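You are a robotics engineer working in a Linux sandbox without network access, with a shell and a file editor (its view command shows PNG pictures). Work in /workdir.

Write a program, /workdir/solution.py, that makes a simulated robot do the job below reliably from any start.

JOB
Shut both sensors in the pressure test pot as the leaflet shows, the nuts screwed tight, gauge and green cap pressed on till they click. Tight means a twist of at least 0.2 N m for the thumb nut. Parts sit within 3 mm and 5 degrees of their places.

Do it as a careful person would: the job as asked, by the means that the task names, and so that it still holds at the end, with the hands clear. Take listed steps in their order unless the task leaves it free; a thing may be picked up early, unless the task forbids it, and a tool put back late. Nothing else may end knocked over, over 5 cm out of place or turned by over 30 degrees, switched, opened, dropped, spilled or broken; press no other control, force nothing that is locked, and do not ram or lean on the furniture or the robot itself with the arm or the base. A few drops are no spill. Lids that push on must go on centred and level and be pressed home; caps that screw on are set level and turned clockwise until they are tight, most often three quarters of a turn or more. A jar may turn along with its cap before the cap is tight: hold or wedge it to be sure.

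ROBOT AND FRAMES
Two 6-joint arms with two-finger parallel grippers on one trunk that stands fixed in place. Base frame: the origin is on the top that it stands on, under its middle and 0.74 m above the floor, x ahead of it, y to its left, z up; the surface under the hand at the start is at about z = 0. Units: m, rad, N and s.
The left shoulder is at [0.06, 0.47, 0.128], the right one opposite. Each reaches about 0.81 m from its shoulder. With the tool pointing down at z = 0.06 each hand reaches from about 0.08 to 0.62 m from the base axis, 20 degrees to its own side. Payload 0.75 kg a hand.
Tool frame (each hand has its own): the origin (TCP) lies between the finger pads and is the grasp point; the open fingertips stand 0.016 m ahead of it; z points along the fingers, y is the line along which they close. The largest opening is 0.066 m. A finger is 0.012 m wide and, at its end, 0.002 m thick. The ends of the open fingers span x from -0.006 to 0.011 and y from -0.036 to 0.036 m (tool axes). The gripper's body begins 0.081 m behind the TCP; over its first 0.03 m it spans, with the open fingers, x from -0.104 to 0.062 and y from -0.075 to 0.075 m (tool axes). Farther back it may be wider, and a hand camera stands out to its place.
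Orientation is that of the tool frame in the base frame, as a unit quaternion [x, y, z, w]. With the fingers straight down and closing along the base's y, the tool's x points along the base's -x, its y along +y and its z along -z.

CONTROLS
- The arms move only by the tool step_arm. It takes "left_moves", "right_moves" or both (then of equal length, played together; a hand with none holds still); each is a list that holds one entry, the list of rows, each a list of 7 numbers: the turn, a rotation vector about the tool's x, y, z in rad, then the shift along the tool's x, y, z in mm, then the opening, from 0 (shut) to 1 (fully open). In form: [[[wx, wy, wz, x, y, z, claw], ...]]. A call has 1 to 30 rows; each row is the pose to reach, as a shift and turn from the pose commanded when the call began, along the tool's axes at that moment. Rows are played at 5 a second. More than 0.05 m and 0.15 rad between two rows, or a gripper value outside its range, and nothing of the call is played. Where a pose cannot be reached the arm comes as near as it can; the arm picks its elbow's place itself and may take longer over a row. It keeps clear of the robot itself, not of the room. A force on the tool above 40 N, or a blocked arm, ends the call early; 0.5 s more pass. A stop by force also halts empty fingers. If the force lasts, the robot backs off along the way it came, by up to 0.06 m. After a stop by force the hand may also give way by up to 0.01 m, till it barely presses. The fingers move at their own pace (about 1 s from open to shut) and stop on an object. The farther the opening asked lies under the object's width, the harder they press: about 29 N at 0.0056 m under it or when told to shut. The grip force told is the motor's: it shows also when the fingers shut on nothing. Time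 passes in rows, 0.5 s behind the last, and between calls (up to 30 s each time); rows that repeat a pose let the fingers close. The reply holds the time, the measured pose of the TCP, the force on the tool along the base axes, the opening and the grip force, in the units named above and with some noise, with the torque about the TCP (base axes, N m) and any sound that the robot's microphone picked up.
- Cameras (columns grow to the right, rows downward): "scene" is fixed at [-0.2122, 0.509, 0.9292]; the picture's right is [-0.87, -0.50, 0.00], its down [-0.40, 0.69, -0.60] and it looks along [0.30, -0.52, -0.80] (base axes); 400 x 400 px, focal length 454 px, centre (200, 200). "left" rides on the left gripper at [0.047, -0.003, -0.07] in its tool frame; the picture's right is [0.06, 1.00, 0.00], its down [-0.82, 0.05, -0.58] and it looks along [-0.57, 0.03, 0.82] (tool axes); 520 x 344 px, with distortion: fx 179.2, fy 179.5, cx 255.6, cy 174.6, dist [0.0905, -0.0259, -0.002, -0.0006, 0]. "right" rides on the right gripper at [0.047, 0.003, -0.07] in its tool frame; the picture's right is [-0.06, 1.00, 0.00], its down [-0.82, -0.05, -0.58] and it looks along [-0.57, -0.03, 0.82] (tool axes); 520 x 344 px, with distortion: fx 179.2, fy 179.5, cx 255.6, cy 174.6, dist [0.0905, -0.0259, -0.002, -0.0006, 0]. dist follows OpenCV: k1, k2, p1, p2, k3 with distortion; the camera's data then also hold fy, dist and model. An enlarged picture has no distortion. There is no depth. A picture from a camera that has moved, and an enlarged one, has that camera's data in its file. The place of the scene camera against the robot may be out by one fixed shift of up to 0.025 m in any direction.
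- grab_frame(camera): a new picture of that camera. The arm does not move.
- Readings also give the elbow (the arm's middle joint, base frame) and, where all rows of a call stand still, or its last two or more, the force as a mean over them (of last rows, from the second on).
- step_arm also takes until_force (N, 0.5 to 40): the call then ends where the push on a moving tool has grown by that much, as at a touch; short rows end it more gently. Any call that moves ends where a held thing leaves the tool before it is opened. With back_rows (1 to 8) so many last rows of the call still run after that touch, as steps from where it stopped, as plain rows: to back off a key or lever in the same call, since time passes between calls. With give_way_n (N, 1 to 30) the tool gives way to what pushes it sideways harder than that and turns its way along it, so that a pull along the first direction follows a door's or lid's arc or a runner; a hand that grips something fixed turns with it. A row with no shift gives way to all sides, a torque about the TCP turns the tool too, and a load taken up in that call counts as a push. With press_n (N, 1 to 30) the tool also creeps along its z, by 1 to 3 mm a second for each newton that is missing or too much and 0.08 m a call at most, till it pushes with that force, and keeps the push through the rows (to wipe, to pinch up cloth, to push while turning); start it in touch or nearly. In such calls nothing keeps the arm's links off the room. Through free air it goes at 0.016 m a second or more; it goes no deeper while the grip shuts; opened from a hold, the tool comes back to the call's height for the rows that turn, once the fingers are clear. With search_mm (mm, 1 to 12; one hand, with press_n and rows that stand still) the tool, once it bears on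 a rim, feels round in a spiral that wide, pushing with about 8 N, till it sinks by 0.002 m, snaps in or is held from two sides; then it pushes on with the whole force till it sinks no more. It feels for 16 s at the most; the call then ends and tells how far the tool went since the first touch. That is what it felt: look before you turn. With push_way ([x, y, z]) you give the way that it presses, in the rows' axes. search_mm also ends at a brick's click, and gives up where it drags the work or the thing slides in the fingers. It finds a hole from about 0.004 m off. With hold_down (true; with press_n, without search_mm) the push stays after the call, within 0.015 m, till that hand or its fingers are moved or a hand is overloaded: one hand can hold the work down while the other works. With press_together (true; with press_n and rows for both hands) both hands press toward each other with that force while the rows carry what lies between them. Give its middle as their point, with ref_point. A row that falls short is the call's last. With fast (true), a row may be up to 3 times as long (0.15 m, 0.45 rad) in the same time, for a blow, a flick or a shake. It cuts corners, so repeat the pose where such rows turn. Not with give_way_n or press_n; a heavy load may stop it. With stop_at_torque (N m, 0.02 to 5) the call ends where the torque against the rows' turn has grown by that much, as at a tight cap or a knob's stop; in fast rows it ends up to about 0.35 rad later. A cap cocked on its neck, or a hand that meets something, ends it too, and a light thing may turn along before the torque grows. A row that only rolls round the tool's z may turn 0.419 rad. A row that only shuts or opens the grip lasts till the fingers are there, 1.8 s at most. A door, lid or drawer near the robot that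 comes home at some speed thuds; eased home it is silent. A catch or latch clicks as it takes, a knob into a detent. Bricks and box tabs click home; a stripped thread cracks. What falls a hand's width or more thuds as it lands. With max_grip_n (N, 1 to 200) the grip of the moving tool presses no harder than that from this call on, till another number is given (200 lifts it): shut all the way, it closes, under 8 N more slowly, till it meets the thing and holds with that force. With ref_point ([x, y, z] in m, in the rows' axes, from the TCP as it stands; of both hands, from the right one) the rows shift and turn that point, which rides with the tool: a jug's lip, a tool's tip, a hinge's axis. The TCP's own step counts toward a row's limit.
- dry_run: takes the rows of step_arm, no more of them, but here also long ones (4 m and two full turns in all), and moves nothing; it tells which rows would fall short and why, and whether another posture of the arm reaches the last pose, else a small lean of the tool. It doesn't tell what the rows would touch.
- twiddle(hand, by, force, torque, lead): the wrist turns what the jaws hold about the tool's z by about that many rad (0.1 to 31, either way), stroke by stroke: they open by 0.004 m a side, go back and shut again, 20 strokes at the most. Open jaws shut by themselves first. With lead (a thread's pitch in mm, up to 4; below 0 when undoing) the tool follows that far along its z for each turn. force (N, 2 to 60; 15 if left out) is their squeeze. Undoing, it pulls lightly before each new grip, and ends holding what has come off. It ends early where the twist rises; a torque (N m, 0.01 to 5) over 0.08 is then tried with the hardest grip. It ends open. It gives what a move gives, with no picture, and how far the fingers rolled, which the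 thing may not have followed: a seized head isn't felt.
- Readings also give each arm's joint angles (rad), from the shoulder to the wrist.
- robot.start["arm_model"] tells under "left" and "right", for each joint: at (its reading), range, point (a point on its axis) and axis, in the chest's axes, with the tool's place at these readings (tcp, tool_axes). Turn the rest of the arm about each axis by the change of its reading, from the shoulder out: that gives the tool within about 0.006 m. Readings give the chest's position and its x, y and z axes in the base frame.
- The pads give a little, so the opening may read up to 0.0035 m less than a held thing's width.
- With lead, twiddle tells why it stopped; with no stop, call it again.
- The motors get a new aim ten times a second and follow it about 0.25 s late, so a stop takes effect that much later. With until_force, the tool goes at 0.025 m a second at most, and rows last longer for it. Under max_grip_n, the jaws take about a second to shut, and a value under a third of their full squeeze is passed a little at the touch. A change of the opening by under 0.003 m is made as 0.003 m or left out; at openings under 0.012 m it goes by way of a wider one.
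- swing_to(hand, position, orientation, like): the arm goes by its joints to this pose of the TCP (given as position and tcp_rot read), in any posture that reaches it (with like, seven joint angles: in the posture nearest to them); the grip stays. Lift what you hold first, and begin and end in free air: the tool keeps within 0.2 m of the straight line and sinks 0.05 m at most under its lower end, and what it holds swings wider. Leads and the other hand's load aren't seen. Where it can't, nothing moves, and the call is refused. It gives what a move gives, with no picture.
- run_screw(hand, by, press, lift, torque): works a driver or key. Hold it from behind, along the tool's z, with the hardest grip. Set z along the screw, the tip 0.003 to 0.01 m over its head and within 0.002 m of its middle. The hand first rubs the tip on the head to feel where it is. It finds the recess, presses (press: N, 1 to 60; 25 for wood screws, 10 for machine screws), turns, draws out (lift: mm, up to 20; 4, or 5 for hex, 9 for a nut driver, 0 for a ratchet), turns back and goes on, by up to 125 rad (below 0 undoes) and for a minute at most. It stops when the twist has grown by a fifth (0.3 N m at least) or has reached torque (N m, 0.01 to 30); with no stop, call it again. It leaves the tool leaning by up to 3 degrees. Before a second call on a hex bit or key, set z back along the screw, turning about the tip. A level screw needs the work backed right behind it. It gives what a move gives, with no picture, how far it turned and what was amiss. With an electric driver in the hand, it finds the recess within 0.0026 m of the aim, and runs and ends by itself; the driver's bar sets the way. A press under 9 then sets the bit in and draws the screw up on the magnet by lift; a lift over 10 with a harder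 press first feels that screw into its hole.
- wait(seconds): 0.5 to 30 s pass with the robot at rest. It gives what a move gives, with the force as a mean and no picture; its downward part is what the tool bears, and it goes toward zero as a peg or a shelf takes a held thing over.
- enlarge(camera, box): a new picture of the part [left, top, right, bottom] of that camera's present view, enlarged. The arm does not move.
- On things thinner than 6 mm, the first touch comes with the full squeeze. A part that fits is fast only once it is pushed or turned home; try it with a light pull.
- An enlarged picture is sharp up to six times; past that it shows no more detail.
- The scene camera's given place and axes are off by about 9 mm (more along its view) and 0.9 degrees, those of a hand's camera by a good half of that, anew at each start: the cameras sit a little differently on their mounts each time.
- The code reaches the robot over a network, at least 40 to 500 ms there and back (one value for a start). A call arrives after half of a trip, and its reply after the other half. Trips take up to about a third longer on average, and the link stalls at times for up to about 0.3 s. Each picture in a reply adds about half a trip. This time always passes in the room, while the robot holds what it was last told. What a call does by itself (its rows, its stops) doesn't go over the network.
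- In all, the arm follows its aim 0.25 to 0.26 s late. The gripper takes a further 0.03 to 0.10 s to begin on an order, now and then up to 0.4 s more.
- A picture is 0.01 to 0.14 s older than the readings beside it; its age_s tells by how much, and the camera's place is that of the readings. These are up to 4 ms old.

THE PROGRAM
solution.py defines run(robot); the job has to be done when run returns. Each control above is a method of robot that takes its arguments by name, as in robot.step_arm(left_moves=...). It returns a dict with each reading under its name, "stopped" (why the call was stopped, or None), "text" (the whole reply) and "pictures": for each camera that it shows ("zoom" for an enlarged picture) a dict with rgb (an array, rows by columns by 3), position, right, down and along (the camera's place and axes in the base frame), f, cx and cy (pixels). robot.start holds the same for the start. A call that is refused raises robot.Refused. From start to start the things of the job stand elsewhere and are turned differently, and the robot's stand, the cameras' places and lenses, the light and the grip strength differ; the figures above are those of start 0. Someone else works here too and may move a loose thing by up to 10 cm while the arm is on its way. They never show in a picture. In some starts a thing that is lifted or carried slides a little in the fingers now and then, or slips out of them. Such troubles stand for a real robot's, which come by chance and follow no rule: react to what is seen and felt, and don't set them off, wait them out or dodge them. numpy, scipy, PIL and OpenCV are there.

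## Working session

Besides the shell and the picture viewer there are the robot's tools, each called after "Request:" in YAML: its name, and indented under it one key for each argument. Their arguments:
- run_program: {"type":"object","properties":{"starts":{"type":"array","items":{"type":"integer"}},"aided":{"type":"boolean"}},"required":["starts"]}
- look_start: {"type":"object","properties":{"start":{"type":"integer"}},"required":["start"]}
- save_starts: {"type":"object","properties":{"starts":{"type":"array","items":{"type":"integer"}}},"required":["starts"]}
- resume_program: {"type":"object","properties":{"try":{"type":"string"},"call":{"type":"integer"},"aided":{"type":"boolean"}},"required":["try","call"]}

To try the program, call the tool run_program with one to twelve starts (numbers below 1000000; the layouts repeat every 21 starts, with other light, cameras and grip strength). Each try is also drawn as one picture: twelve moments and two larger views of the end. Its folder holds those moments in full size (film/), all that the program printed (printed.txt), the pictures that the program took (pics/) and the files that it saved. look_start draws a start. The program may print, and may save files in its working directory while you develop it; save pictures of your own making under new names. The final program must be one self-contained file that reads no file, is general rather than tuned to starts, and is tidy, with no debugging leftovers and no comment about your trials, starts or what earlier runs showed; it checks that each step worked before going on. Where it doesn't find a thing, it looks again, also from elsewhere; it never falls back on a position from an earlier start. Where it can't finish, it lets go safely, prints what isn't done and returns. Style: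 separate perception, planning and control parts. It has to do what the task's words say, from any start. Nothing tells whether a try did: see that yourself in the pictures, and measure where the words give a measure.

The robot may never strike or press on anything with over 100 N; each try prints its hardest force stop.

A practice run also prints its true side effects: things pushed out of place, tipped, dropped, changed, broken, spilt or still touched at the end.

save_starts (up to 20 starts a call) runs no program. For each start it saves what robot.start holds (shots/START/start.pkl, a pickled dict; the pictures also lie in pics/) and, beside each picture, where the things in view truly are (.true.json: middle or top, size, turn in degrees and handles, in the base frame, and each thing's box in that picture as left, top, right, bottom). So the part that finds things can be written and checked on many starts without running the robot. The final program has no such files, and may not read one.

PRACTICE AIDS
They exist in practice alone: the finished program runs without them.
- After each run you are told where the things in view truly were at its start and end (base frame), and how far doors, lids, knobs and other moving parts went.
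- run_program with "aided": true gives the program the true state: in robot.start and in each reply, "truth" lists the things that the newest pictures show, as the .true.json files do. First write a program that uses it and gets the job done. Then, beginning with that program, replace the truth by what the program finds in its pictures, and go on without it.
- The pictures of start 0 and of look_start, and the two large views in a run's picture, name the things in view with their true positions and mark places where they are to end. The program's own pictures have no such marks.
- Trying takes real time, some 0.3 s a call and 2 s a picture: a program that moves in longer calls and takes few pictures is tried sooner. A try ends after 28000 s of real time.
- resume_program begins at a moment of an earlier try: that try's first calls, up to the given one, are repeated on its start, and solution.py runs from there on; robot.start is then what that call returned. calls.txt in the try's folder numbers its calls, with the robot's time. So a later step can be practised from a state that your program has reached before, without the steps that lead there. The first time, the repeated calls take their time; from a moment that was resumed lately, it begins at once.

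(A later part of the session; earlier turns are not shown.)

```bash
cd /workdir && cat src/g_job.py
```

```text
# ======================================================================
# The job: the leaflet's steps, each one checked before the next.
# ======================================================================

class Job:
    TRIES = 8
    NUT_OPENING = 42.0
    TWIST = 0.33
    # What a hand looks at on its side of the table: the spot, and its distance, elevation and swing.
    OUTLOOKS = [((150, 230, 0), 340, 72, 0), ((200, 200, 0), 330, 60, -45), ((120, 200, 0), 330, 80, 50),
                ((200, 0, 30), 330, 55, 0)]
    SPOTS = list(itertools.product((20, 160, 300), (-400, -260, -110, 110, 260, 400)))

    def __init__(self, robot):
        self.robot, self.belief = robot, Belief(robot.start)
        self.eyes = Eyes(robot, self.belief)
        self.arms = {}
        self.arms.update({hand: Arm(robot, self.belief, hand, self.arms) for hand in HANDS})
        self.homes = dict(self.belief.joints)
        self.finder, self.origins, self.places, self.clicked = None, {}, {}, set()
        self.steps = [('make room round the base', self.make_room, 'base')]
        self.steps += [('put in the ' + name, self.place, name) for name in list(SEATS)[:7]]
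        for name in NUTS:
            self.steps += [('put on ' + name, self.place, name), ('run down ' + name, self.run_down, name)]
        self.steps += [('tighten ' + name, self.tighten, name) for name in NUTS * 2]
        self.steps += [('press on the ' + name, self.place, name) for name in ('gauge', 'cap')]

    def do(self):
        self.get_bearings()
        while self.steps:
            self.attempt(*self.steps[0][1:])
            self.steps.pop(0)

    def attempt(self, step, name):
        for tries in range(self.TRIES):
            try:
                if tries:
                    self.recover(name, tries - 1)
                return step(name)
            except (Trouble, self.robot.Refused) as trouble:
                print('Trouble:', trouble)
        raise Trouble('all tries with the %s have failed' % name)

    # ---- looking

    def visit(self, hand, target, *choices, reserved=(), **more):
        """Moves a hand to where its camera sees the target; tells whether there is such a place."""
        q = Room(self.belief, hand, reserved=reserved).viewpoint(np.array(target, float), *choices, **more)
        if q is not None:
            self.arms[hand].go(q)
            self.arms[hand].set_opening(OPEN)
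        return q is not None

    def get_bearings(self):
        """Surveys the table; if the pictures do not agree with each other, anew and with the other hand first."""
        for tries, needed in enumerate((0.7, 0.7, 0.6, 0.4)):
            try:
                return self.survey(HANDS[::(-1) ** tries], needed)
            except (Trouble, self.robot.Refused) as trouble:
                print('Trouble:', trouble)
        raise Trouble('the table cannot be surveyed')

    def survey(self, hands, needed):
        """Finds all parts, and with them the errors of the arms and cameras."""
        self.belief.forget()
        for hand, arm in self.arms.items():
            arm.anchor()
            self.eyes.measure_fingers(hand)
        self.finder, views = Finder(self.belief, self.eyes), []
        for hand in hands:
            side = 1 if hand == 'left' else -1
            for target, distance, elevation, swing in self.OUTLOOKS:
                if self.visit(hand, np.multiply(target, (1, side, 1)), [distance, distance + 40], [elevation],
                              turns=[side * swing]):
                    views.append(self.eyes.view(hand))
                    self.finder.take_stock(views[-1])
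                    if len(views) in (2, 4, 6):
                        self.finder.review(views)
        if self.finder.review(views) < needed:
            raise Trouble('the pictures of the table do not agree')
        views.append(self.eyes.view('scene'))
        self.finder.take_stock(views[-1], [])
        self.finder.place_leaflet(views)
        self.eyes.denied.clear()
        self.search(STOCK)
        self.belief.clutter.append((self.belief.where('lower seal'), SEAL_REST))

    def look_down(self, spot, variant):
        """A whole picture of the table round a spot, or None."""
        hand = min(HANDS[::1 if spot[1] > 0 else -1], key=lambda hand: len(self.belief.carried_by(hand)))
        turns = np.roll((0, 35, -35, 70, -70), -variant)
        there = self.visit(hand, (*spot, 0), (270, 310, 360), (85, 75, 62), turns=turns)
        return self.eyes.view(hand) if there else None

    def search(self, names, near=(150, 0)):
        """Looks over the table, beginning near a spot, until each of these parts has been seen twice."""
        belief = self.belief
        spots = sorted(self.SPOTS, key=lambda spot: length(np.subtract(spot, near)))
        for look in range(len(spots) + 8):
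            missing = self.finder.missing(names)
            if not missing or not spots:
                break
            guessed = [name for name in missing if name in belief.parts]
            spot = belief.where(guessed[look % len(guessed)])[:2, 3] if guessed and look % 3 < 2 else spots.pop(0)
            view = self.look_down(spot, look)
            if view:
                self.finder.take_stock(view, names)
        lost = [name for name in names if name not in belief.parts]
        if lost:
            raise Trouble('the %s is not to be found' % ', '.join(lost))

    def locate(self, name, variant):
        """Finds a part that may have fallen, however it lies, beginning where it was last."""
        self.belief.parts.pop(name, None)
        near, examined = self.belief.where(name)[:2, 3], []
        for look, spot in enumerate(sorted([near, *self.SPOTS], key=lambda spot: length(spot - near))):
            view = self.look_down(spot, variant + look)
            for lead in self.finder.leads(view, name) if view else []:
                if all(length(lead - other) > 20 for other in examined):
                    examined.append(lead)
                    if self.examine(name, lead):
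                        return
        raise Trouble('the %s is not to be found' % name)

    def examine(self, name, point):
        """Looks closely at a point from several sides, and tells whether the part is there."""
        radius, views = SHAPES[kind_of(name)].radius, []
        near, far = HANDS[::1 if point[1] > 0 else -1]
        for hand, turns in ((near, (75, 60, 90, 45)), (near, (0, 20, -20)), (near, (-75, -60, -90, -45)),
                            (far, (0, 20, -20, 40, -40))):
            if not self.belief.carried_by(hand) and self.visit(
                    hand, point, radius + np.array([170, 200, 240, 290]), (50, 60, 42, 70), turns=turns):
                views.append(self.eyes.view(hand, point + (1.3 * radius + 12) * np.vstack([np.eye(3), -np.eye(3)])))
                self.finder.fit_known(views[-1])
        return len(views) >= 2 and self.finder.identify(name, views, point)

    def make_way(self, worker, work=()):
        """Parks the other hand where it sees the pot from the side and is clear of the worker at these poses."""
        belief, hand = self.belief, other_than(worker)
        postures = [q for q in (belief.joints_for(worker, T) for T in work) if q is not None]
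        reserved = [body for q in postures for body in belief.arm_bodies(worker, q)]
        if not self.visit(hand, apply(belief.where('base'), (0, 0, 70)), (300, 340, 400, 470), (33, 42, 55),
                          reserved=reserved):
            self.arms[hand].go(self.homes[hand])

    def sees(self, *names, first=HANDS[0]):
        """Looks with both hands' cameras, then closer at each part that is amiss. Tells whether all were seen."""
        hands = first, other_than(first)
        seen = self.eyes.look(hands[0], *names) | self.eyes.look(hands[1], *names)
        return all(name in seen or len(names) > 1 and any(name in self.eyes.look(hand, name) for hand in hands)
                   for name in names)

    def loose_parts(self):
        return [name for name in STOCK if name in self.belief.parts and self.belief.parents[name] is None]

    # ---- taking a part

    def refind(self, name):
        """Makes sure of this part, and of the loose parts that pictures have denied."""
        doubtful = [other for other in self.loose_parts() if other in self.eyes.denied]
        for other in doubtful:
            self.finder.distrust(other)
        self.search(sorted({name, *doubtful}, key=STOCK.index), self.belief.where(name)[:2, 3])

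    def make_room(self, name):
        """Draws the empty base by a rod away from the robot's mast, if no hand would fit in at the inlet."""
        belief = self.belief
        self.refind(name)
        T = belief.where(name)
        short = min(35.0, 126 - length(apply(T, INLET)[:2]))
        place = pose(short * unit(T[:3, 3] * (1, 1, 0))) @ T
        plan = (short > 8 and has_room(belief, name, place, 10)
                and plan_transfer(rooms_for(belief, name), name, T, place, ON_TABLE))
        if not plan:
            return
        arm = self.grip(name, plan, ON_TABLE)
        belief.attach(name, None)
        drawn = place @ inverse(T)
        arm.glide(drawn @ arm.tool, 2.0, free=False)
        arm.relax()
        self.release(arm, name, drawn @ self.origins[name], None)
        if not self.sees(name, first=arm.hand):
            raise Trouble('the %s is not where it was drawn' % name)

    def fetch(self, name):
        """Picks the part up with the hand that can place it; if none can, it is first set down where one can."""
        seat = SEATS[name]
        for _ in range(4):
            self.refind(name)
            place = self.belief.where('base') @ seat.place
            plan, direct = plan_fetching(self.belief, name, place, seat)
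            if direct:
                self.places[name] = seat.place @ inverse(place) @ plan[2]
                return self.pick(name, plan, seat)
            self.set_aside(self.pick(name, plan, ON_TABLE), name)
        raise Trouble('the %s cannot be gripped as it has to be' % name)

    def grip(self, name, plan, seat):
        """Shuts the fingers on a part as planned, and gives the arm that holds it."""
        belief, handling, (hand, grasp, place) = self.belief, HANDLING[kind_of(name)], plan
        arm = self.arms[hand]
        self.make_way(hand, [shift(z=height) @ T @ grasp for T, heights in (
            (belief.where(name), (0, 60)), (place, (0, seat.rise))) for height in heights])
        way = way_back(arm.chain, belief.where(name) @ grasp)
        arm.go(arm.joints_for(pose(handling.headroom * way) @ belief.where(name) @ grasp, afresh=True))
        arm.set_opening(handling.opening)
        for height in (26, 0):
            if name not in self.eyes.look(hand, name):
                raise Trouble('the %s is not where it was' % name)
            T = pose(height * way) @ belief.where(name) @ grasp
            arm.glide(pose(8 * way) @ T)
            arm.settle(T, 1.0 if height == 0 else 3.0, way)
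        arm.set_opening(0.0, max_grip_n=200)
        if not -4.5 < arm.width - handling.width < 2.5:
            raise Trouble('the fingers missed the %s' % name)
        self.origins[name] = belief.where(name)
        belief.attach(name, hand)
        aside = apply(belief.mean[name] @ grasp, FINGERTIP)[1]
        belief.mean[name] = shift(y=-aside) @ belief.mean[name]
        belief.loosen(name, spread(2, 0.7))
        return arm

    def pick(self, name, plan, seat):
        arm = self.grip(name, plan, seat)
        for step in way_out(self.belief, name):
            arm.glide(pose(step) @ arm.tool, min(10.0, length(step) / 3))
        if not self.holds(arm, name):
            raise Trouble('the %s is not in the hand' % name)
        return arm

    def holds(self, arm, name):
        if arm.width < max(1.0, HANDLING[kind_of(name)].width - 5):
            return False
        if name in self.eyes.look(arm.hand, name):
            return True
        self.belief.unsettle(name, 1.5)
        return self.sees(name, first=other_than(arm.hand))

    # ---- placing a part

    def aim(self, name, place, height):
        """The tool's pose with the held part this high over its place."""
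        return self.belief.where('base') @ shift(z=height) @ place @ inverse(self.belief.mean[name])

    def offset(self, name):
        """Where the part is against its place."""
        return self.belief.between('base', name)[:3, 3] - SEATS[name].place[:3, 3]

    def inspect(self, arm, name):
        """Measures the held part against the pot; a small one gets a picture of its own."""
        self.belief.loosen(name, spread(0.3, 0.15))
        measured = SHAPES[kind_of(name)].radius < 20 and name in self.eyes.look(arm.hand, name)
        if not self.sees(*['base'] if measured else [name, 'base'], first=arm.hand):
            raise Trouble('the %s is not seen over the pot' % name)

    def place(self, name):
        """Brings a part from where it is to its place in the pot."""
        seat = SEATS[name]
        if self.is_lodged(name):
            self.tamp(name)
        if self.is_seated(name) and not seat.clicks or name in self.clicked and self.is_in_pot(name):
            return
        if self.belief.parents[name] not in HANDS:
            self.fetch(name)
        arm = self.arms[self.belief.parents[name]]
        place = self.carry_over(arm, name)
        arm.settle(self.aim(name, place, self.offset(name)[2]), 1.5)
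        arm.glide(self.aim(name, place, seat.rim + (12 if name == 'lower seal' else 7)), 7.0)
        if name == 'lower seal':
            self.hook_on(arm, name, place)
        else:
            self.insert(arm, name, place)
        if seat.clicks:
            self.press_home(arm, name, place)
        self.release(arm, name, shift(z=seat.rest) @ place)
        if not self.sees(name, 'base', first=arm.hand):
            raise Trouble('the %s is not seen in its place' % name)
        if self.is_lodged(name):
            self.tamp(name)
        if not self.is_seated(name):
            raise Trouble('the %s is not in its place' % name)

    def carry_over(self, arm, name):
        """Carries the held part over its place, minding how it has slid in the fingers. Gives its pose to be."""
        belief, seat = self.belief, SEATS[name]
        for there in (False, True):
            planned = belief.where('base') @ self.places.setdefault(name, seat.place)
            place = plan_placing(belief, name, planned, seat)
            if place is None and kind_of(name) not in UNSTEADY:
                self.set_aside(arm, name)
                raise Trouble('the %s has to be gripped anew' % name)
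            turned = place is not None and not np.allclose(place, planned)
            if turned:
                self.places[name] = inverse(belief.where('base')) @ place
                self.make_way(arm.hand, [self.aim(name, self.places[name], height) for height in (0, seat.rise)])
            if turned or not there:
                arm.go(arm.joints_for(self.aim(name, self.places[name], seat.rise), afresh=True))
                self.inspect(arm, name)
        return self.places[name]

    def set_aside(self, arm, name):
        """Sets the held part down outside the pot: on a free spot of the table, or else where it was taken."""
        belief, seat = self.belief, SEATS[name]
        place = plan_parking(belief, name, belief.where('base') @ seat.place, seat)
        place = self.origins[name] if place is None else place
        self.make_way(arm.hand, [shift(z=height) @ place @ inverse(belief.mean[name]) for height in (0, 60)])
        arm.go(arm.joints_for(shift(z=30) @ place @ inverse(belief.mean[name]), afresh=True))
        if not self.holds(arm, name):
            raise Trouble('the %s is not in the hand' % name)
        T = place @ inverse(belief.mean[name])
        arm.glide(shift(z=12) @ T, 5.0)
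        arm.settle(shift(z=5) @ T, 2.0)
        arm.glide(T, 2.0, free=False)
        self.release(arm, name, place, None)
        if not self.sees(name, first=arm.hand):
            raise Trouble('the %s is not where it was set down' % name)

    def is_in_pot(self, name):
        return name in self.belief.parts and self.belief.parents[name] == 'base'

    def is_seated(self, name):
        if not self.is_in_pot(name):
            return False
        offset, tilt = self.offset(name), tilt_of(self.belief.between('base', name))
        tilt_allowed = 3.0 if name in ('lower seal', 'barrel', 'lid') else 4.5 if name != 'cap' else 8.0
        return length(offset[:2]) < 2.5 and offset[2] < SEATS[name].rest + 2.5 and tilt < tilt_allowed * DEG

    def is_lodged(self, name):
        """Whether a seal sits askew on its seat."""
        return ('seal' in name and self.is_in_pot(name) and not self.is_seated(name)
                and length(self.offset(name)[:2]) < 4.5 and self.offset(name)[2] < 10.5)

    def tamp(self, name):
        """Presses a lodged seal down with the shut fingertips."""
        belief, seat = self.belief, SEATS[name]
        plan = plan_tamping(belief, name) or plan_tamping(belief, name, 3.0)
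        if plan is None:
            raise Trouble('no hand can press the %s down' % name)
        arm, spot = self.arms[plan[0]], plan[1]
        self.make_way(arm.hand, [belief.where('base') @ shift(z=height) @ spot for height in (0, seat.rise)])
        arm.go(arm.joints_for(belief.where('base') @ shift(z=seat.rise) @ spot, afresh=True))
        arm.set_opening(0.0, max_grip_n=15)
        self.sees('base', first=arm.hand)
        arm.glide(belief.where('base') @ shift(z=28) @ spot, 7.0)
        self.sees('base', first=arm.hand)
        arm.settle(belief.where('base') @ shift(z=20) @ spot, 0.8)
        arm.glide(belief.where('base') @ spot, 2.5, free=False)
        arm.push(belief.where('base') @ spot, 6, FINGERTIP)
        arm.relax()
        arm.glide(shift(z=40) @ arm.tool, free=False)
        belief.put(name, seat.place, spread(2, 1.5), 'base')
        if not self.sees(name, 'base', first=arm.hand):
            raise Trouble('the %s is not seen in its place' % name)

    def hook_on(self, arm, name, place):
        """A finger does not fit between ring and boss, so the far side is hooked on and the near side let fall."""
        drop, grasp = SEATS[name].drop, inverse(self.belief.mean[name])
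        near = unit(apply(place @ grasp, FINGERTIP) * (1, 1, 0))
        hooked = place @ SEATS[name].tipping(grasp)
        arm.settle(self.aim(name, hooked, 23), 1.0)
        self.inspect(arm, name)
        arm.settle(self.aim(name, hooked, 21), 0.8)
        arm.glide(self.aim(name, hooked, drop + 3), 3.0, free=False)
        arm.glide(self.aim(name, pose(0.8 * near) @ hooked, drop), 2.0, free=False)

    def insert(self, arm, name, place):
        """Pecks in a widening spiral until the part goes past the rim of its seat, then lowers it without force."""
        seat, bias = SEATS[name], np.zeros(3)
        depth, levels = min(seat.rim - seat.drop, 3.5), [seat.rim]
        for peck in range(24):
            reach = 0.4 * np.sqrt(max(0, peck - 3))
            aside = reach * compass(2.4 * peck)
            sought = pose(aside) @ place @ turn(z=reach / 150 * np.sin(1.7 * peck))
            if peck % 2 == 0:
                if peck:
                    arm.glide(shift(z=6) @ arm.tool, free=False)
                self.inspect(arm, name)
                arm.settle(self.aim(name, sought, seat.rim + 3), 1.0)
            arm.approach(self.aim(name, pose(bias) @ sought, seat.rim + 0.5), 4.0, free=False)
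            offset = self.offset(name)
            if offset[2] < max(seat.rim, np.median(levels)) - 0.55 * depth or length(offset[:2]) < seat.centred:
                break
            levels.append(offset[2])
            bias -= 0.3 * (offset - aside) * (1, 1, 0)
        else:
            raise Trouble('the %s does not go in' % name)
        if self.offset(name)[2] > seat.drop + 1:
            arm.glide(self.aim(name, sought, seat.drop - 0.5), 3.0, free=False)
        self.inspect(arm, name)
        if self.offset(name)[2] > seat.drop + 2.5 or length(self.offset(name)[:2]) > 4:
            raise Trouble('the %s is not in' % name)

    def press_home(self, arm, name, place):
        """Presses harder and harder, easing off in between, until the part clicks."""
        arm.heard = ''
        for force in (8, 13, 17, 20, 8, 22, 8, 24):
            clicked = 'snap' in arm.heard or 'click' in arm.heard
            arm.push(self.aim(name, place, max(0.0, self.offset(name)[2] - 2)), 12 if clicked else force,
                     self.belief.mean[name][:3, 3])
            if clicked or self.offset(name)[2] < -6 or length(self.offset(name)[:2]) > 7:
                break
        arm.relax()
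        if 'snap' not in arm.heard and 'click' not in arm.heard:
            raise Trouble('the %s did not click' % name)
        self.clicked.add(name)

    def release(self, arm, name, place, parent='base'):
        arm.set_opening(HANDLING[kind_of(name)].loose)
        self.belief.put(name, place, spread(2, 1.5) if parent else sliding(place, 3, 3, 0.4), parent)
        arm.glide(shift(z=HANDLING[kind_of(name)].headroom - 15) @ arm.tool, free=False)

    # ---- screwing the nuts down

    def gap_under(self, name):
        return self.belief.between('lid', name)[2, 3] - LID_TOP

    def on_nut(self, hand, name, roll=None):
        """The tool's pose upright on the nut, with the wrist at this roll."""
        belief = self.belief
        T = pose(belief.where(name)[:3, 3], belief.where('base')[:3, :3]) @ shift(z=4.5 + FINGERTIP[2]) @ DOWN
        if roll is None:
            return T
        q = belief.joints_for(hand, T)
        if q is None:
            raise Trouble('the %s hand cannot reach the %s' % (hand, name))
        return belief.tool_at(hand, belief.chains[hand].rolled(q, roll))

    def take_station(self, name):
        """Brings the hand that can turn the nut farthest in one stroke over it. Gives its arm and that span."""
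        belief = self.belief
        options = []
        for room in rooms_for(belief, name):
            low, high, strain = room.sweep(self.on_nut(room.hand, name), self.NUT_OPENING, 35)
            if high - low > 0.8 and strain < np.inf:
                away = length(belief.between(name, room.hand)[:2, 3])
                options.append((high - low - strain - away / 250, room.hand, low, high))
        if not options:
            raise Trouble('no hand can turn the %s' % name)
        _, hand, low, high = max(options)
        arm = self.arms[hand]
        self.make_way(hand, [self.on_nut(hand, name, roll) for roll in np.linspace(low, high, 8)])
        arm.go(arm.joints_for(shift(z=35) @ self.on_nut(hand, name, low), afresh=True))
        arm.set_opening(self.NUT_OPENING)
        if not self.sees(name, 'base', first=hand):
            raise Trouble('the %s is not on its rod' % name)
        arm.glide(shift(z=8) @ self.on_nut(hand, name, low))
        return arm, low, high

    def stroke(self, arm, name, low, angle, pace, **limits):
        """Winds the wrist back, grips the nut and turns it clockwise. Tells whether the twist stopped that."""
        belief = self.belief
        if arm.wound > low + 0.05:
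            arm.roll(low - arm.wound)
        arm.settle(self.on_nut(arm.hand, name, low), 1.2)
        arm.opening = 0.0
        arm.roll(angle, pace, **limits)
        stop, turned, width = arm.stop, arm.wound - low, arm.width
        arm.set_opening(self.NUT_OPENING)
        if not 19 < width < 27:
            raise Trouble('the fingers missed the %s' % name)
        belief.mean[name] = shift(z=-min(turned / (2 * np.pi), max(0.0, self.gap_under(name)))) @ belief.mean[name]
        belief.loosen(name, spread(0.2, (0.1, 0.1, 0.2)))
        belief.loosen('base', spread((0, 0, 1), (1, 1, 0)))
        if 'base' not in self.eyes.look(other_than(arm.hand), 'base', name):
            self.eyes.look(arm.hand, 'base', name)
        return 'torque' in stop or 'twist' in stop

    def run_down(self, name):
        """Stops short of the lid: one nut that bears on it alone would lever it up."""
        if not self.is_in_pot(name):
            self.place(name)
        arm, low, high = self.take_station(name)
        for _ in range(int(50 / (high - low))):
            if self.gap_under(name) < 1.2:
                return arm.glide(shift(z=35) @ arm.tool, free=False)
            angle = min(high - low, 2 * np.pi * (self.gap_under(name) - 0.8))
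            self.stroke(arm, name, low, angle, 0.41, stop_at_torque=0.15, max_grip_n=12)
        raise Trouble('the %s does not run down' % name)

    def tighten(self, name):
        if not self.is_in_pot(name):
            self.run_down(name)
        arm, low, high = self.take_station(name)
        angle = min(high - low, 2.7)
        for _ in range(int(20 / angle)):
            stalled = self.stroke(arm, name, low, angle, 0.15, stop_at_torque=self.TWIST, max_grip_n=200)
            if stalled and self.gap_under(name) < 1.0:
                return arm.glide(shift(z=35) @ arm.tool, free=False)
        raise Trouble('the %s does not get tight' % name)

    # ---- when something has gone wrong

    def back_off(self, arm, name=None):
        """Lifts a hand straight out of the work; a part that it no longer holds is forgotten."""
        belief = self.belief
        arm.relax()
        for held in belief.carried_by(arm.hand):
            if not self.holds(arm, held):
                belief.attach(held, None)
                del belief.parts[held]
        if not belief.carried_by(arm.hand) and arm.opening < 1:
            arm.set_opening(HANDLING[kind_of(name)].loose if name else OPEN)
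        for _ in range(8):
            if Room(belief, arm.hand).gaps(arm.joints, arm.width).min() > 10 and belief.where(arm.hand)[2, 3] > 60:
                break
            arm.glide(pose(25 * way_back(arm.chain, arm.tool)) @ arm.tool, free=False)

    def recover(self, name, variant):
        """Gets the hands clear and finds out where the pot and the part are now. A part that is still held
        stays in the hand, unless it has failed again and again."""
        belief = self.belief
        for arm in self.arms.values():
            self.back_off(arm, name)
        if name == 'base' or 'base' in self.eyes.denied:
            self.find_pot()
        held = name in belief.parts and belief.parents[name] in HANDS
        if name == 'base' or held and (variant % 3 < 2 or kind_of(name) in UNSTEADY):
            return
        if held:
            self.set_aside(self.arms[belief.parents[name]], name)
        if name in self.places and not self.is_in_pot(name) and length(self.offset(name)[:2]) < 15:
            belief.put(name, shift(z=SEATS[name].rest) @ self.places[name], spread(3, 2), 'base')
        if not (self.is_in_pot(name) and self.beholds(name)):
            self.locate(name, variant)
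            if length(self.offset(name)[:2]) < 6 and self.offset(name)[2] < SEATS[name].rim + 6:
                belief.attach(name, 'base')

    def beholds(self, name):
        """Whether a part of the pot is seen, from where the hands are or from elsewhere."""
        if self.sees(name, 'base'):
            return True
        for hand, elevation in itertools.product(HANDS, (70, 40)):
            if not self.belief.carried_by(hand) and self.visit(
                    hand, self.belief.where(name)[:3, 3], (240, 290, 340), (elevation, elevation + 10)):
                if name in self.eyes.look(hand, name, 'base'):
                    return True
        return False

    def find_pot(self):
        """Seeks the pot anew if it is not where it was; what is in it goes along."""
        belief = self.belief
        if self.beholds('base'):
            return
        T = belief.where('base')
        contents = {name: belief.parts.pop(name) for name in belief.carried_by('base')}
        del belief.parts['base']
        try:
            self.search(['base'], T[:2, 3])
        finally:
            belief.parts.update(contents)
            if 'base' not in belief.parts:
                belief.put('base', T, spread((0.2, 0.2, 5), (8, 8, 0.4)))

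    def retire(self):
        """Sets down what a hand still holds, and takes the hands away."""
        belief = self.belief
        for hand, arm in self.arms.items():
            try:
                self.back_off(arm)
                for name in belief.carried_by(hand):
                    self.set_aside(arm, name)
                arm.go(self.homes[hand])
            except Exception as trouble:
                print('Trouble:', trouble)


def run(robot):
    job = Job(robot)
    try:
        job.do()
    except Exception as trouble:
        print('Giving up:', trouble)
    job.retire()
    print('Not done: ' + ', '.join(step[0] for step in job.steps) if job.steps else 'The pot is shut.')
```

```bash
cd /workdir && cat src/f_control.py src/b_parts.py
```

```text
# ======================================================================
# Control: moving soft joints with friction to where they are wanted.
# ======================================================================

class Friction:
    """How far a joint's aim must lead the joint before it moves, either way. Learnt while moving."""

    SCATTER = 3e-3

    def __init__(self):
        self.state = np.c_[np.zeros(6), np.ones(6)]
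        self.cov = np.tile(np.diag([0.005 ** 2, 0.35 ** 2]), (6, 1, 1))

    @staticmethod
    def usual(reach, ways):
        sag = np.array([0, -0.04 * reach, -6.0, 0, 0, 0])
        return (sag + ways * np.array([1.8, 7 + 0.022 * reach, 8.0, 3.5, 4.0, 3.0])) * 1e-3

    def lead(self, reach, ways):
        return self.state[:, 0] + self.state[:, 1] * self.usual(reach, ways)

    def forget(self, amount):
        self.cov[:, 0, 0] += amount ** 2
        self.cov[:, 1, 1] += 0.02 ** 2

    def learn(self, reach, ways, shortfall):
        rows = np.c_[np.ones(6), self.usual(reach, ways)] * (ways != 0)[:, None]
        shared = np.einsum('jab,jb->ja', self.cov, rows)
        gain = shared / ((shared * rows).sum(axis=1) + self.SCATTER ** 2)[:, None]
        self.state += gain * shortfall[:, None]
        self.state = np.clip(self.state, (-0.012, 0.5), (0.012, 1.8))
        self.cov -= gain[:, :, None] * shared[:, None, :]


class Arm:
    """Drives one arm. Rows count from the commanded pose, so that pose is kept track of."""

    GIVE = np.array([23, 3.8, 4.2, 80, 27, 80]) * 1e-6  # rad for each N mm on a joint

    def __init__(self, robot, belief, hand, arms):
        self.robot, self.belief, self.hand, self.arms = robot, belief, hand, arms
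        self.chain, self.friction = belief.chains[hand], Friction()
        self.command = self.chain.forward(self.joints)[0]
        self.opening, self.reply, self.heard, self.stop = OPEN, robot.start, '', ''

    @property
    def joints(self):
        return self.belief.joints[self.hand]

    @property
    def tool(self):
        return self.belief.where(self.hand)

    @property
    def width(self):
        return self.belief.openings[self.hand]

    @property
    def wound(self):
        return self.chain.handed * self.joints[5]

    @property
    def bears(self):
        """Whether the tool rests on something."""
        return self.reply[self.hand + '_contact_force'][2] > 6.5

    def lead(self, q, ways=0):
        return self.friction.lead(self.reach(q), ways)

    def reach(self, q):
        return length((self.chain.forward(q)[0][:3, 3] - self.chain.shoulder)[:2])

    def joints_for(self, T, afresh=False):
        """The joints for a pose: near the present ones, or worked out afresh."""
        q = self.belief.joints_for(self.hand, T, None if afresh else self.joints)
        if q is None or self.chain.margin(q) < 0:
            raise Trouble('the %s hand cannot reach' % self.hand)
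        return q

    def take(self, reply):
        self.reply = reply
        self.heard += str(reply.get('heard') or '')
        self.belief.sense(reply)

    def anchor(self):
        """Commands the present pose outright, after which the commanded pose is known."""
        T = self.chain.forward(self.joints + self.lead(self.joints))[0]
        try:
            self.take(self.robot.swing_to(
                hand=self.hand, position=(T[:3, 3] / 1000).tolist(),
                orientation=Rotation.from_matrix(T[:3, :3]).as_quat().tolist(),
                like=np.insert(self.joints, 2, 0.0).tolist()))
        except self.robot.Refused:
            T = self.chain.forward(self.joints)[0]
        self.command = T

    def play(self, aims, **options):
        """Plays joint aims as rows; tells whether all of them ran."""
        poses = []
        for aim in aims:
            before = poses[-1] if poses else self.command
            step = step_of(inverse(before) @ self.chain.forward(aim)[0])
            count = int(max(length(step[:3]) / 0.14, length(step[3:]) / 47)) + 1
            poses += [before @ step_pose(step * (k + 1) / count) for k in range(count)]
        return self.play_poses(poses, **options)

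    def play_poses(self, poses, **options):
        while poses:
            turned = [length(step_of(inverse(self.command) @ T)[:3]) > 2.8 for T in poses[:30]] + [True]
            batch, poses = poses[:turned.index(True)], poses[turned.index(True):]
            rows = [step_of(inverse(self.command) @ T).tolist() + [self.opening / OPEN] for T in batch]
            self.take(self.robot.step_arm(**{self.hand + '_moves': [rows]}, **options))
            self.command, self.stop = batch[-1], self.reply['stopped'] or ''
            if self.stop:
                for arm in self.arms.values():
                    arm.anchor()
                if 'left the tool' in self.stop:
                    raise Trouble('something has slipped from the %s hand' % self.hand)
                return False
            if 'out of reach' in self.reply['text']:
                self.anchor()
                raise Trouble('the %s hand cannot reach' % self.hand)
        return True

    def follow(self, path, free=True):
        """Leads the joints along a path, each by its friction, and eases off at the end."""
        start, aims, ways, run = self.joints, [], np.zeros(6), np.zeros(6)
        for before, q in zip([start] + path[:-1], path):
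            turned = (np.abs(q - before) > 1e-4) & (np.sign(q - before) != ways)
            ways, run = np.where(turned, np.sign(q - before), ways), np.where(turned, 0, run) + np.abs(q - before)
            aims += [q + self.lead(q, ways)] if aims else [before + self.lead(q, ways), q + self.lead(q, ways)]
        goal = path[-1]
        done = self.play(aims + [aims[-1], goal + self.lead(goal)])
        self.friction.forget(1e-3 + 4e-3 * min(1.0, length(goal - start)))
        if done and free and not self.bears:
            self.friction.learn(self.reach(goal), ways * (run > 4e-3), goal - self.joints)
        return done

    def travel(self, waypoints, pace=35.0):
        """Goes by joint waypoints, easing in and out of each, at about `pace` mm a row."""
        path = []
        for a, b in zip([self.joints] + waypoints, waypoints):
            step = step_of(inverse(self.chain.forward(a)[0]) @ self.chain.forward(b)[0])
            count = int(1.4 * max(length(step[3:]), 270 * np.abs(b - a).max()) / pace) + 2
            if np.abs(b - a).max() > 1e-3:
                path += [a + (b - a) * (1 - np.cos(np.pi * k / count)) / 2 for k in range(1, count + 1)]
        if path and not self.follow(path):
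            raise Trouble('the %s arm was stopped on its way' % self.hand)

    def go(self, goal):
        self.travel(Room(self.belief, self.hand).route(goal, self.width))

    def line(self, start, end, pace):
        """The joints along a straight line between two poses of the tool."""
        step = step_of(inverse(start) @ end)
        count = int(max(length(step[3:]), 200 * length(step[:3])) / pace) + 1
        return [self.joints_for(start @ step_pose(step * k / count)) for k in range(1, count + 1)]

    def glide(self, T, pace=10.0, free=True):
        return self.follow(self.line(self.tool, T, pace), free)

    def approach(self, T, beyond=0.0, free=True, way=UP):
        """Backs off and comes down to T, and on `beyond` it, dragging every joint the same way each time."""
        q = self.joints_for(T)
        rise = self.joints_for(pose(8 * way) @ T) - q
        J = self.chain.forward(q)[1]
        ways = np.where(np.abs(rise) > 2e-3, np.sign(rise), np.where(T[2, :3] @ J[3:] < -50, -1, 1))
        back = ways * np.maximum(np.abs(rise), (6e-3, 10e-3, 8e-3, 7e-3, 8e-3, 10e-3))
        deeper = self.line(T, shift(z=-beyond) @ T, 3.0) if beyond else []
        return self.follow([q + back, q + back, q + back / 2, q] + deeper, free)

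    def miss(self, T):
        """How far the fingertips are from where they would be with the tool at T, and the angle between."""
        return apply(self.tool, FINGERTIP) - apply(T, FINGERTIP), length(step_of(inverse(T) @ self.tool)[:3])

    def settle(self, T, within, way=UP):
        """Repeats the approach until the fingertips are this near their aim sideways."""
        for _ in range(7):
            if not self.approach(T, way=way):
                raise Trouble('the %s arm was stopped' % self.hand)
            offset, angle = self.miss(T)
            if self.bears and offset[2] > 3:
                raise Trouble('the %s hand meets something' % self.hand)
            if self.bears and offset[2] > -1 and length(offset[:2]) < 1 + within:
                self.relax()
                return True
            if length(offset[:2]) < within and abs(offset[2]) < 0.5 + 1.5 * within and angle < 0.004 + 0.006 * within:
                return True
        return False

    def push(self, T, force, point):
        """Aims at T and leans on from there, so that a point of the tool presses straight down."""
        q = self.joints_for(T)
        tool, J, _ = self.chain.forward(q)
        torques = J.T @ np.r_[np.cross(point, -tool[2, :3]), -tool[2, :3]] * force
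        aim = q + self.lead(q, np.sign(self.joints_for(shift(z=-3) @ T) - q)) + self.GIVE * torques
        step = step_of(inverse(self.command) @ self.chain.forward(aim)[0])
        return self.play_poses([self.command @ step_pose(step * min(1, k / 4)) for k in range(1, 6)])

    def relax(self):
        """Stops pressing on whatever the tool touches."""
        self.play([self.joints + self.lead(self.joints)] * 2)

    def roll(self, angle, pace=0.41, **options):
        """Lets the fingers reach their opening, then turns the tool about its axis."""
        count = int(abs(angle) / pace) + 1
        return self.play_poses([self.command @ turn(z=angle * k / count) for k in range(count + 1)], **options)

    def set_opening(self, opening, **options):
        if opening != self.opening:
            self.opening = opening
            self.play_poses([self.command], **options)


# ======================================================================
# The parts and the robot: their sizes and looks.
# ======================================================================

HANDS = ('left', 'right')
OPEN = 66.0
FINGERTIP = np.array([3.5, 0.0, 14.56])

# How a face stands out: by its lightness, its red against green and its blue against green (all as
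# logarithms), and how much a step in lightness of either sign counts as well.
SKINS = {
    'ground': (0, 0, 0, 0), 'robot': (-1, 0, 0, 0), 'black': (-1, 0, 0, 0), 'hole': (-1, 0, 0, 0),
    'white': (1, 0, 0, 0), 'red': (0, 1, 0, 0), 'green': (0, -1, -0.5, 0), 'blue': (0, -0.7, 0.7, 0),
    'yellow': (0, 0, -1, 0), 'yellow top': (1, 0, -1, 0), 'brass': (0, 0.3, -1, 0), 'wood': (0, 1, -0.5, 0),
    'steel': (0, 0, 1.5, 0.6), 'steel top': (0, 0, 1.5, 0.6), 'glass': (0, -3, 1, 0.2),
    'paper': (0, 0, 1.5, 0.2),
}
SKIN_NUMBER = {skin: number for number, skin in enumerate(SKINS)}
SKIN_WEIGHTS = np.array(list(SKINS.values()), float)

RODS = [62 * compass(angle * DEG) for angle in (90, 210, 330)]
ROD_TOP = 130.0
INLET = np.array([0.0, -91.1, 0.0])
INLET_TOP = 35.2
SLOT = 10.05
LID_TOP = 13.2

SHAPES = {
    'base': Shape(
        Round('steel', 74, 1, 13.3), Round('steel', 74, 13.3, 14, top_radius=73.3, top='steel top'),
        Round('steel', 44.5, 14, 24), Round('steel', 44.5, 24, 26, top_radius=42.5, top='steel top'),
        block('steel', (-13.5, 13.5), (-103.7, -70), (0, 14.1), top='steel top'),
        Round('brass', 6.5, 14.1, 24.1, INLET), Round('brass', 3.7, 24.1, INLET_TOP - 0.7, INLET),
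        Round('brass', 3.7, INLET_TOP - 0.7, INLET_TOP, INLET, top_radius=3),
        *[Round('steel', 3, 14, ROD_TOP - 3, rod) for rod in RODS],
        *[Round('steel', 2.5, ROD_TOP - 3, ROD_TOP, rod, top_radius=2) for rod in RODS]),
    'lower seal': Shape(Round('black', 52.5, 0, 6, bore=45.5)),
    'upper seal': Shape(Round('red', 54, 5.7, 8, bore=45.4), Round('red', 54, 0, 5.7, bore=50.5)),
    'cradle': Shape(
        block('yellow', (-37, 37), (-21, 21), (0, 5)),
        *[block('yellow', (-37, 37), y, (5, 20), top='yellow top') for y in ((-21, -16.5), (-3.6, 3.6), (16.5, 21))],
        *[block('yellow', x, (-21, 21), (5, 20), top='yellow top') for x in ((-37, -34.6), (34.6, 37))]),
    'sensor': Shape(slab('black', 68, 9.9, 30.5, 9), slab('black', 68, 11.7, 30.5, 9, 0.9),
                    Round('steel', 5.5, 30.5, 34.5), Round('steel', 4.35, 34.5, 55.5), Round('steel', 3.6, 55.5, 68)),
    'barrel': Shape(Round('glass', 50, 0, 90, bore=45.3)),
    'lid': Shape(
        Round('blue', 44.5, 0, 6), Round('blue', 72, 6, 12.2), Round('blue', 72, 12.2, 13.2, top_radius=71),
        Round('brass', 10.9, 13.2, 34.7), Round('brass', 10.9, 34.7, 35, top_radius=10.6),
        Round('hole', 4.3, 35, 35.02), *[Round('hole', 3.55, 13.2, 13.22, rod) for rod in RODS]),
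    'nut': Shape(Round('brass', 7.5, 0, 5), Round('brass', 12.3, 5, 14), Round('brass', 12.3, 14, 15, top_radius=11.5),
                 Round('hole', 3.3, -0.02, 0), roughness=0.2),
    'gauge': Shape(Round('brass', 4, 0, 12), Round('brass', 7.6, 12, 20),
                   Round('black', 24.9, 20.5, 42.3), Round('black', 24.9, 42.3, 43, top_radius=24.2),
                   Round('white', 22.85, 43, 43.02)),
    'cap': Shape(Round('green', 6.7, 0, 13), Round('green', 6.7, 13, 14, top_radius=5.9),
                 Round('hole', 3.9, -0.02, 0), roughness=0.14),
    'holder': Shape(block('wood', (-75, 75), (-34, 34), (0, 16))),
    'leaflet': Shape(block('paper', (-210, 210), (-97, 97), (0, 265), top_y=(34, 42))),
}

MAST = [(np.eye(4), Shape(Round('robot', 52, 0, 62), Round('robot', 35, 62, 106))),
        link((-3, 0, 100), (-195, 0, 710), 23)]
ARM_FOOT = Shape(Round('robot', 122, 29, 91))
SEAL_REST = Shape(Round('wood', 64, -9, -2))


def across(side, opening, inner, outer):
    return tuple(sorted((side * (opening / 2 + inner), side * (opening / 2 + outer))))


def finger(side, opening, spare=0.0):
    """One finger in the tool's frame; `spare` makes it that much stouter."""
    return block('robot', (-23.3 - spare, 20 + spare), across(side, opening, 6 - spare, 28.8 + spare),
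                 (-45, 14.56 + spare), top_x=(-1.46 - spare, 8.54 + spare),
                 top_y=across(side, opening, -0.1 - spare, 1.56 + spare))


@functools.lru_cache(None)
def gripper(opening):
    """The fingers, and the rest of the hand with its cameras, for an opening in whole mm."""
    return Shape(finger(1, opening, 0.4), finger(-1, opening, 0.4)), Shape(
        *[block('robot', (-25, 27), across(side, opening, 4, 30), (-73, -40)) for side in (1, -1)],
        *[block('robot', rail, (-75, 75), (-82, -73)) for rail in ((-19, -9), (9, 19))],
        block('robot', (-19, 19), (-76, 76), (-93, -81)),
        block('robot', (-25, 25), (-76, 76), (-102, -92)),
        block('robot', (-41, -19), (-13, 13), (-135, -84.5)),
        block('robot', (-110, -45), (-26, 26), (-145, -99)),
        block('robot', (19, 45), (-7, 7), (-97, -83)),
        block('robot', (44, 62), (-11.5, 11.5), (-97, -72.5)),
        Round('robot', 42, -225, -102))


def kind_of(name):
    return name.rstrip(' 123')


def other_than(hand):
    return HANDS[1 - HANDS.index(hand)]
```

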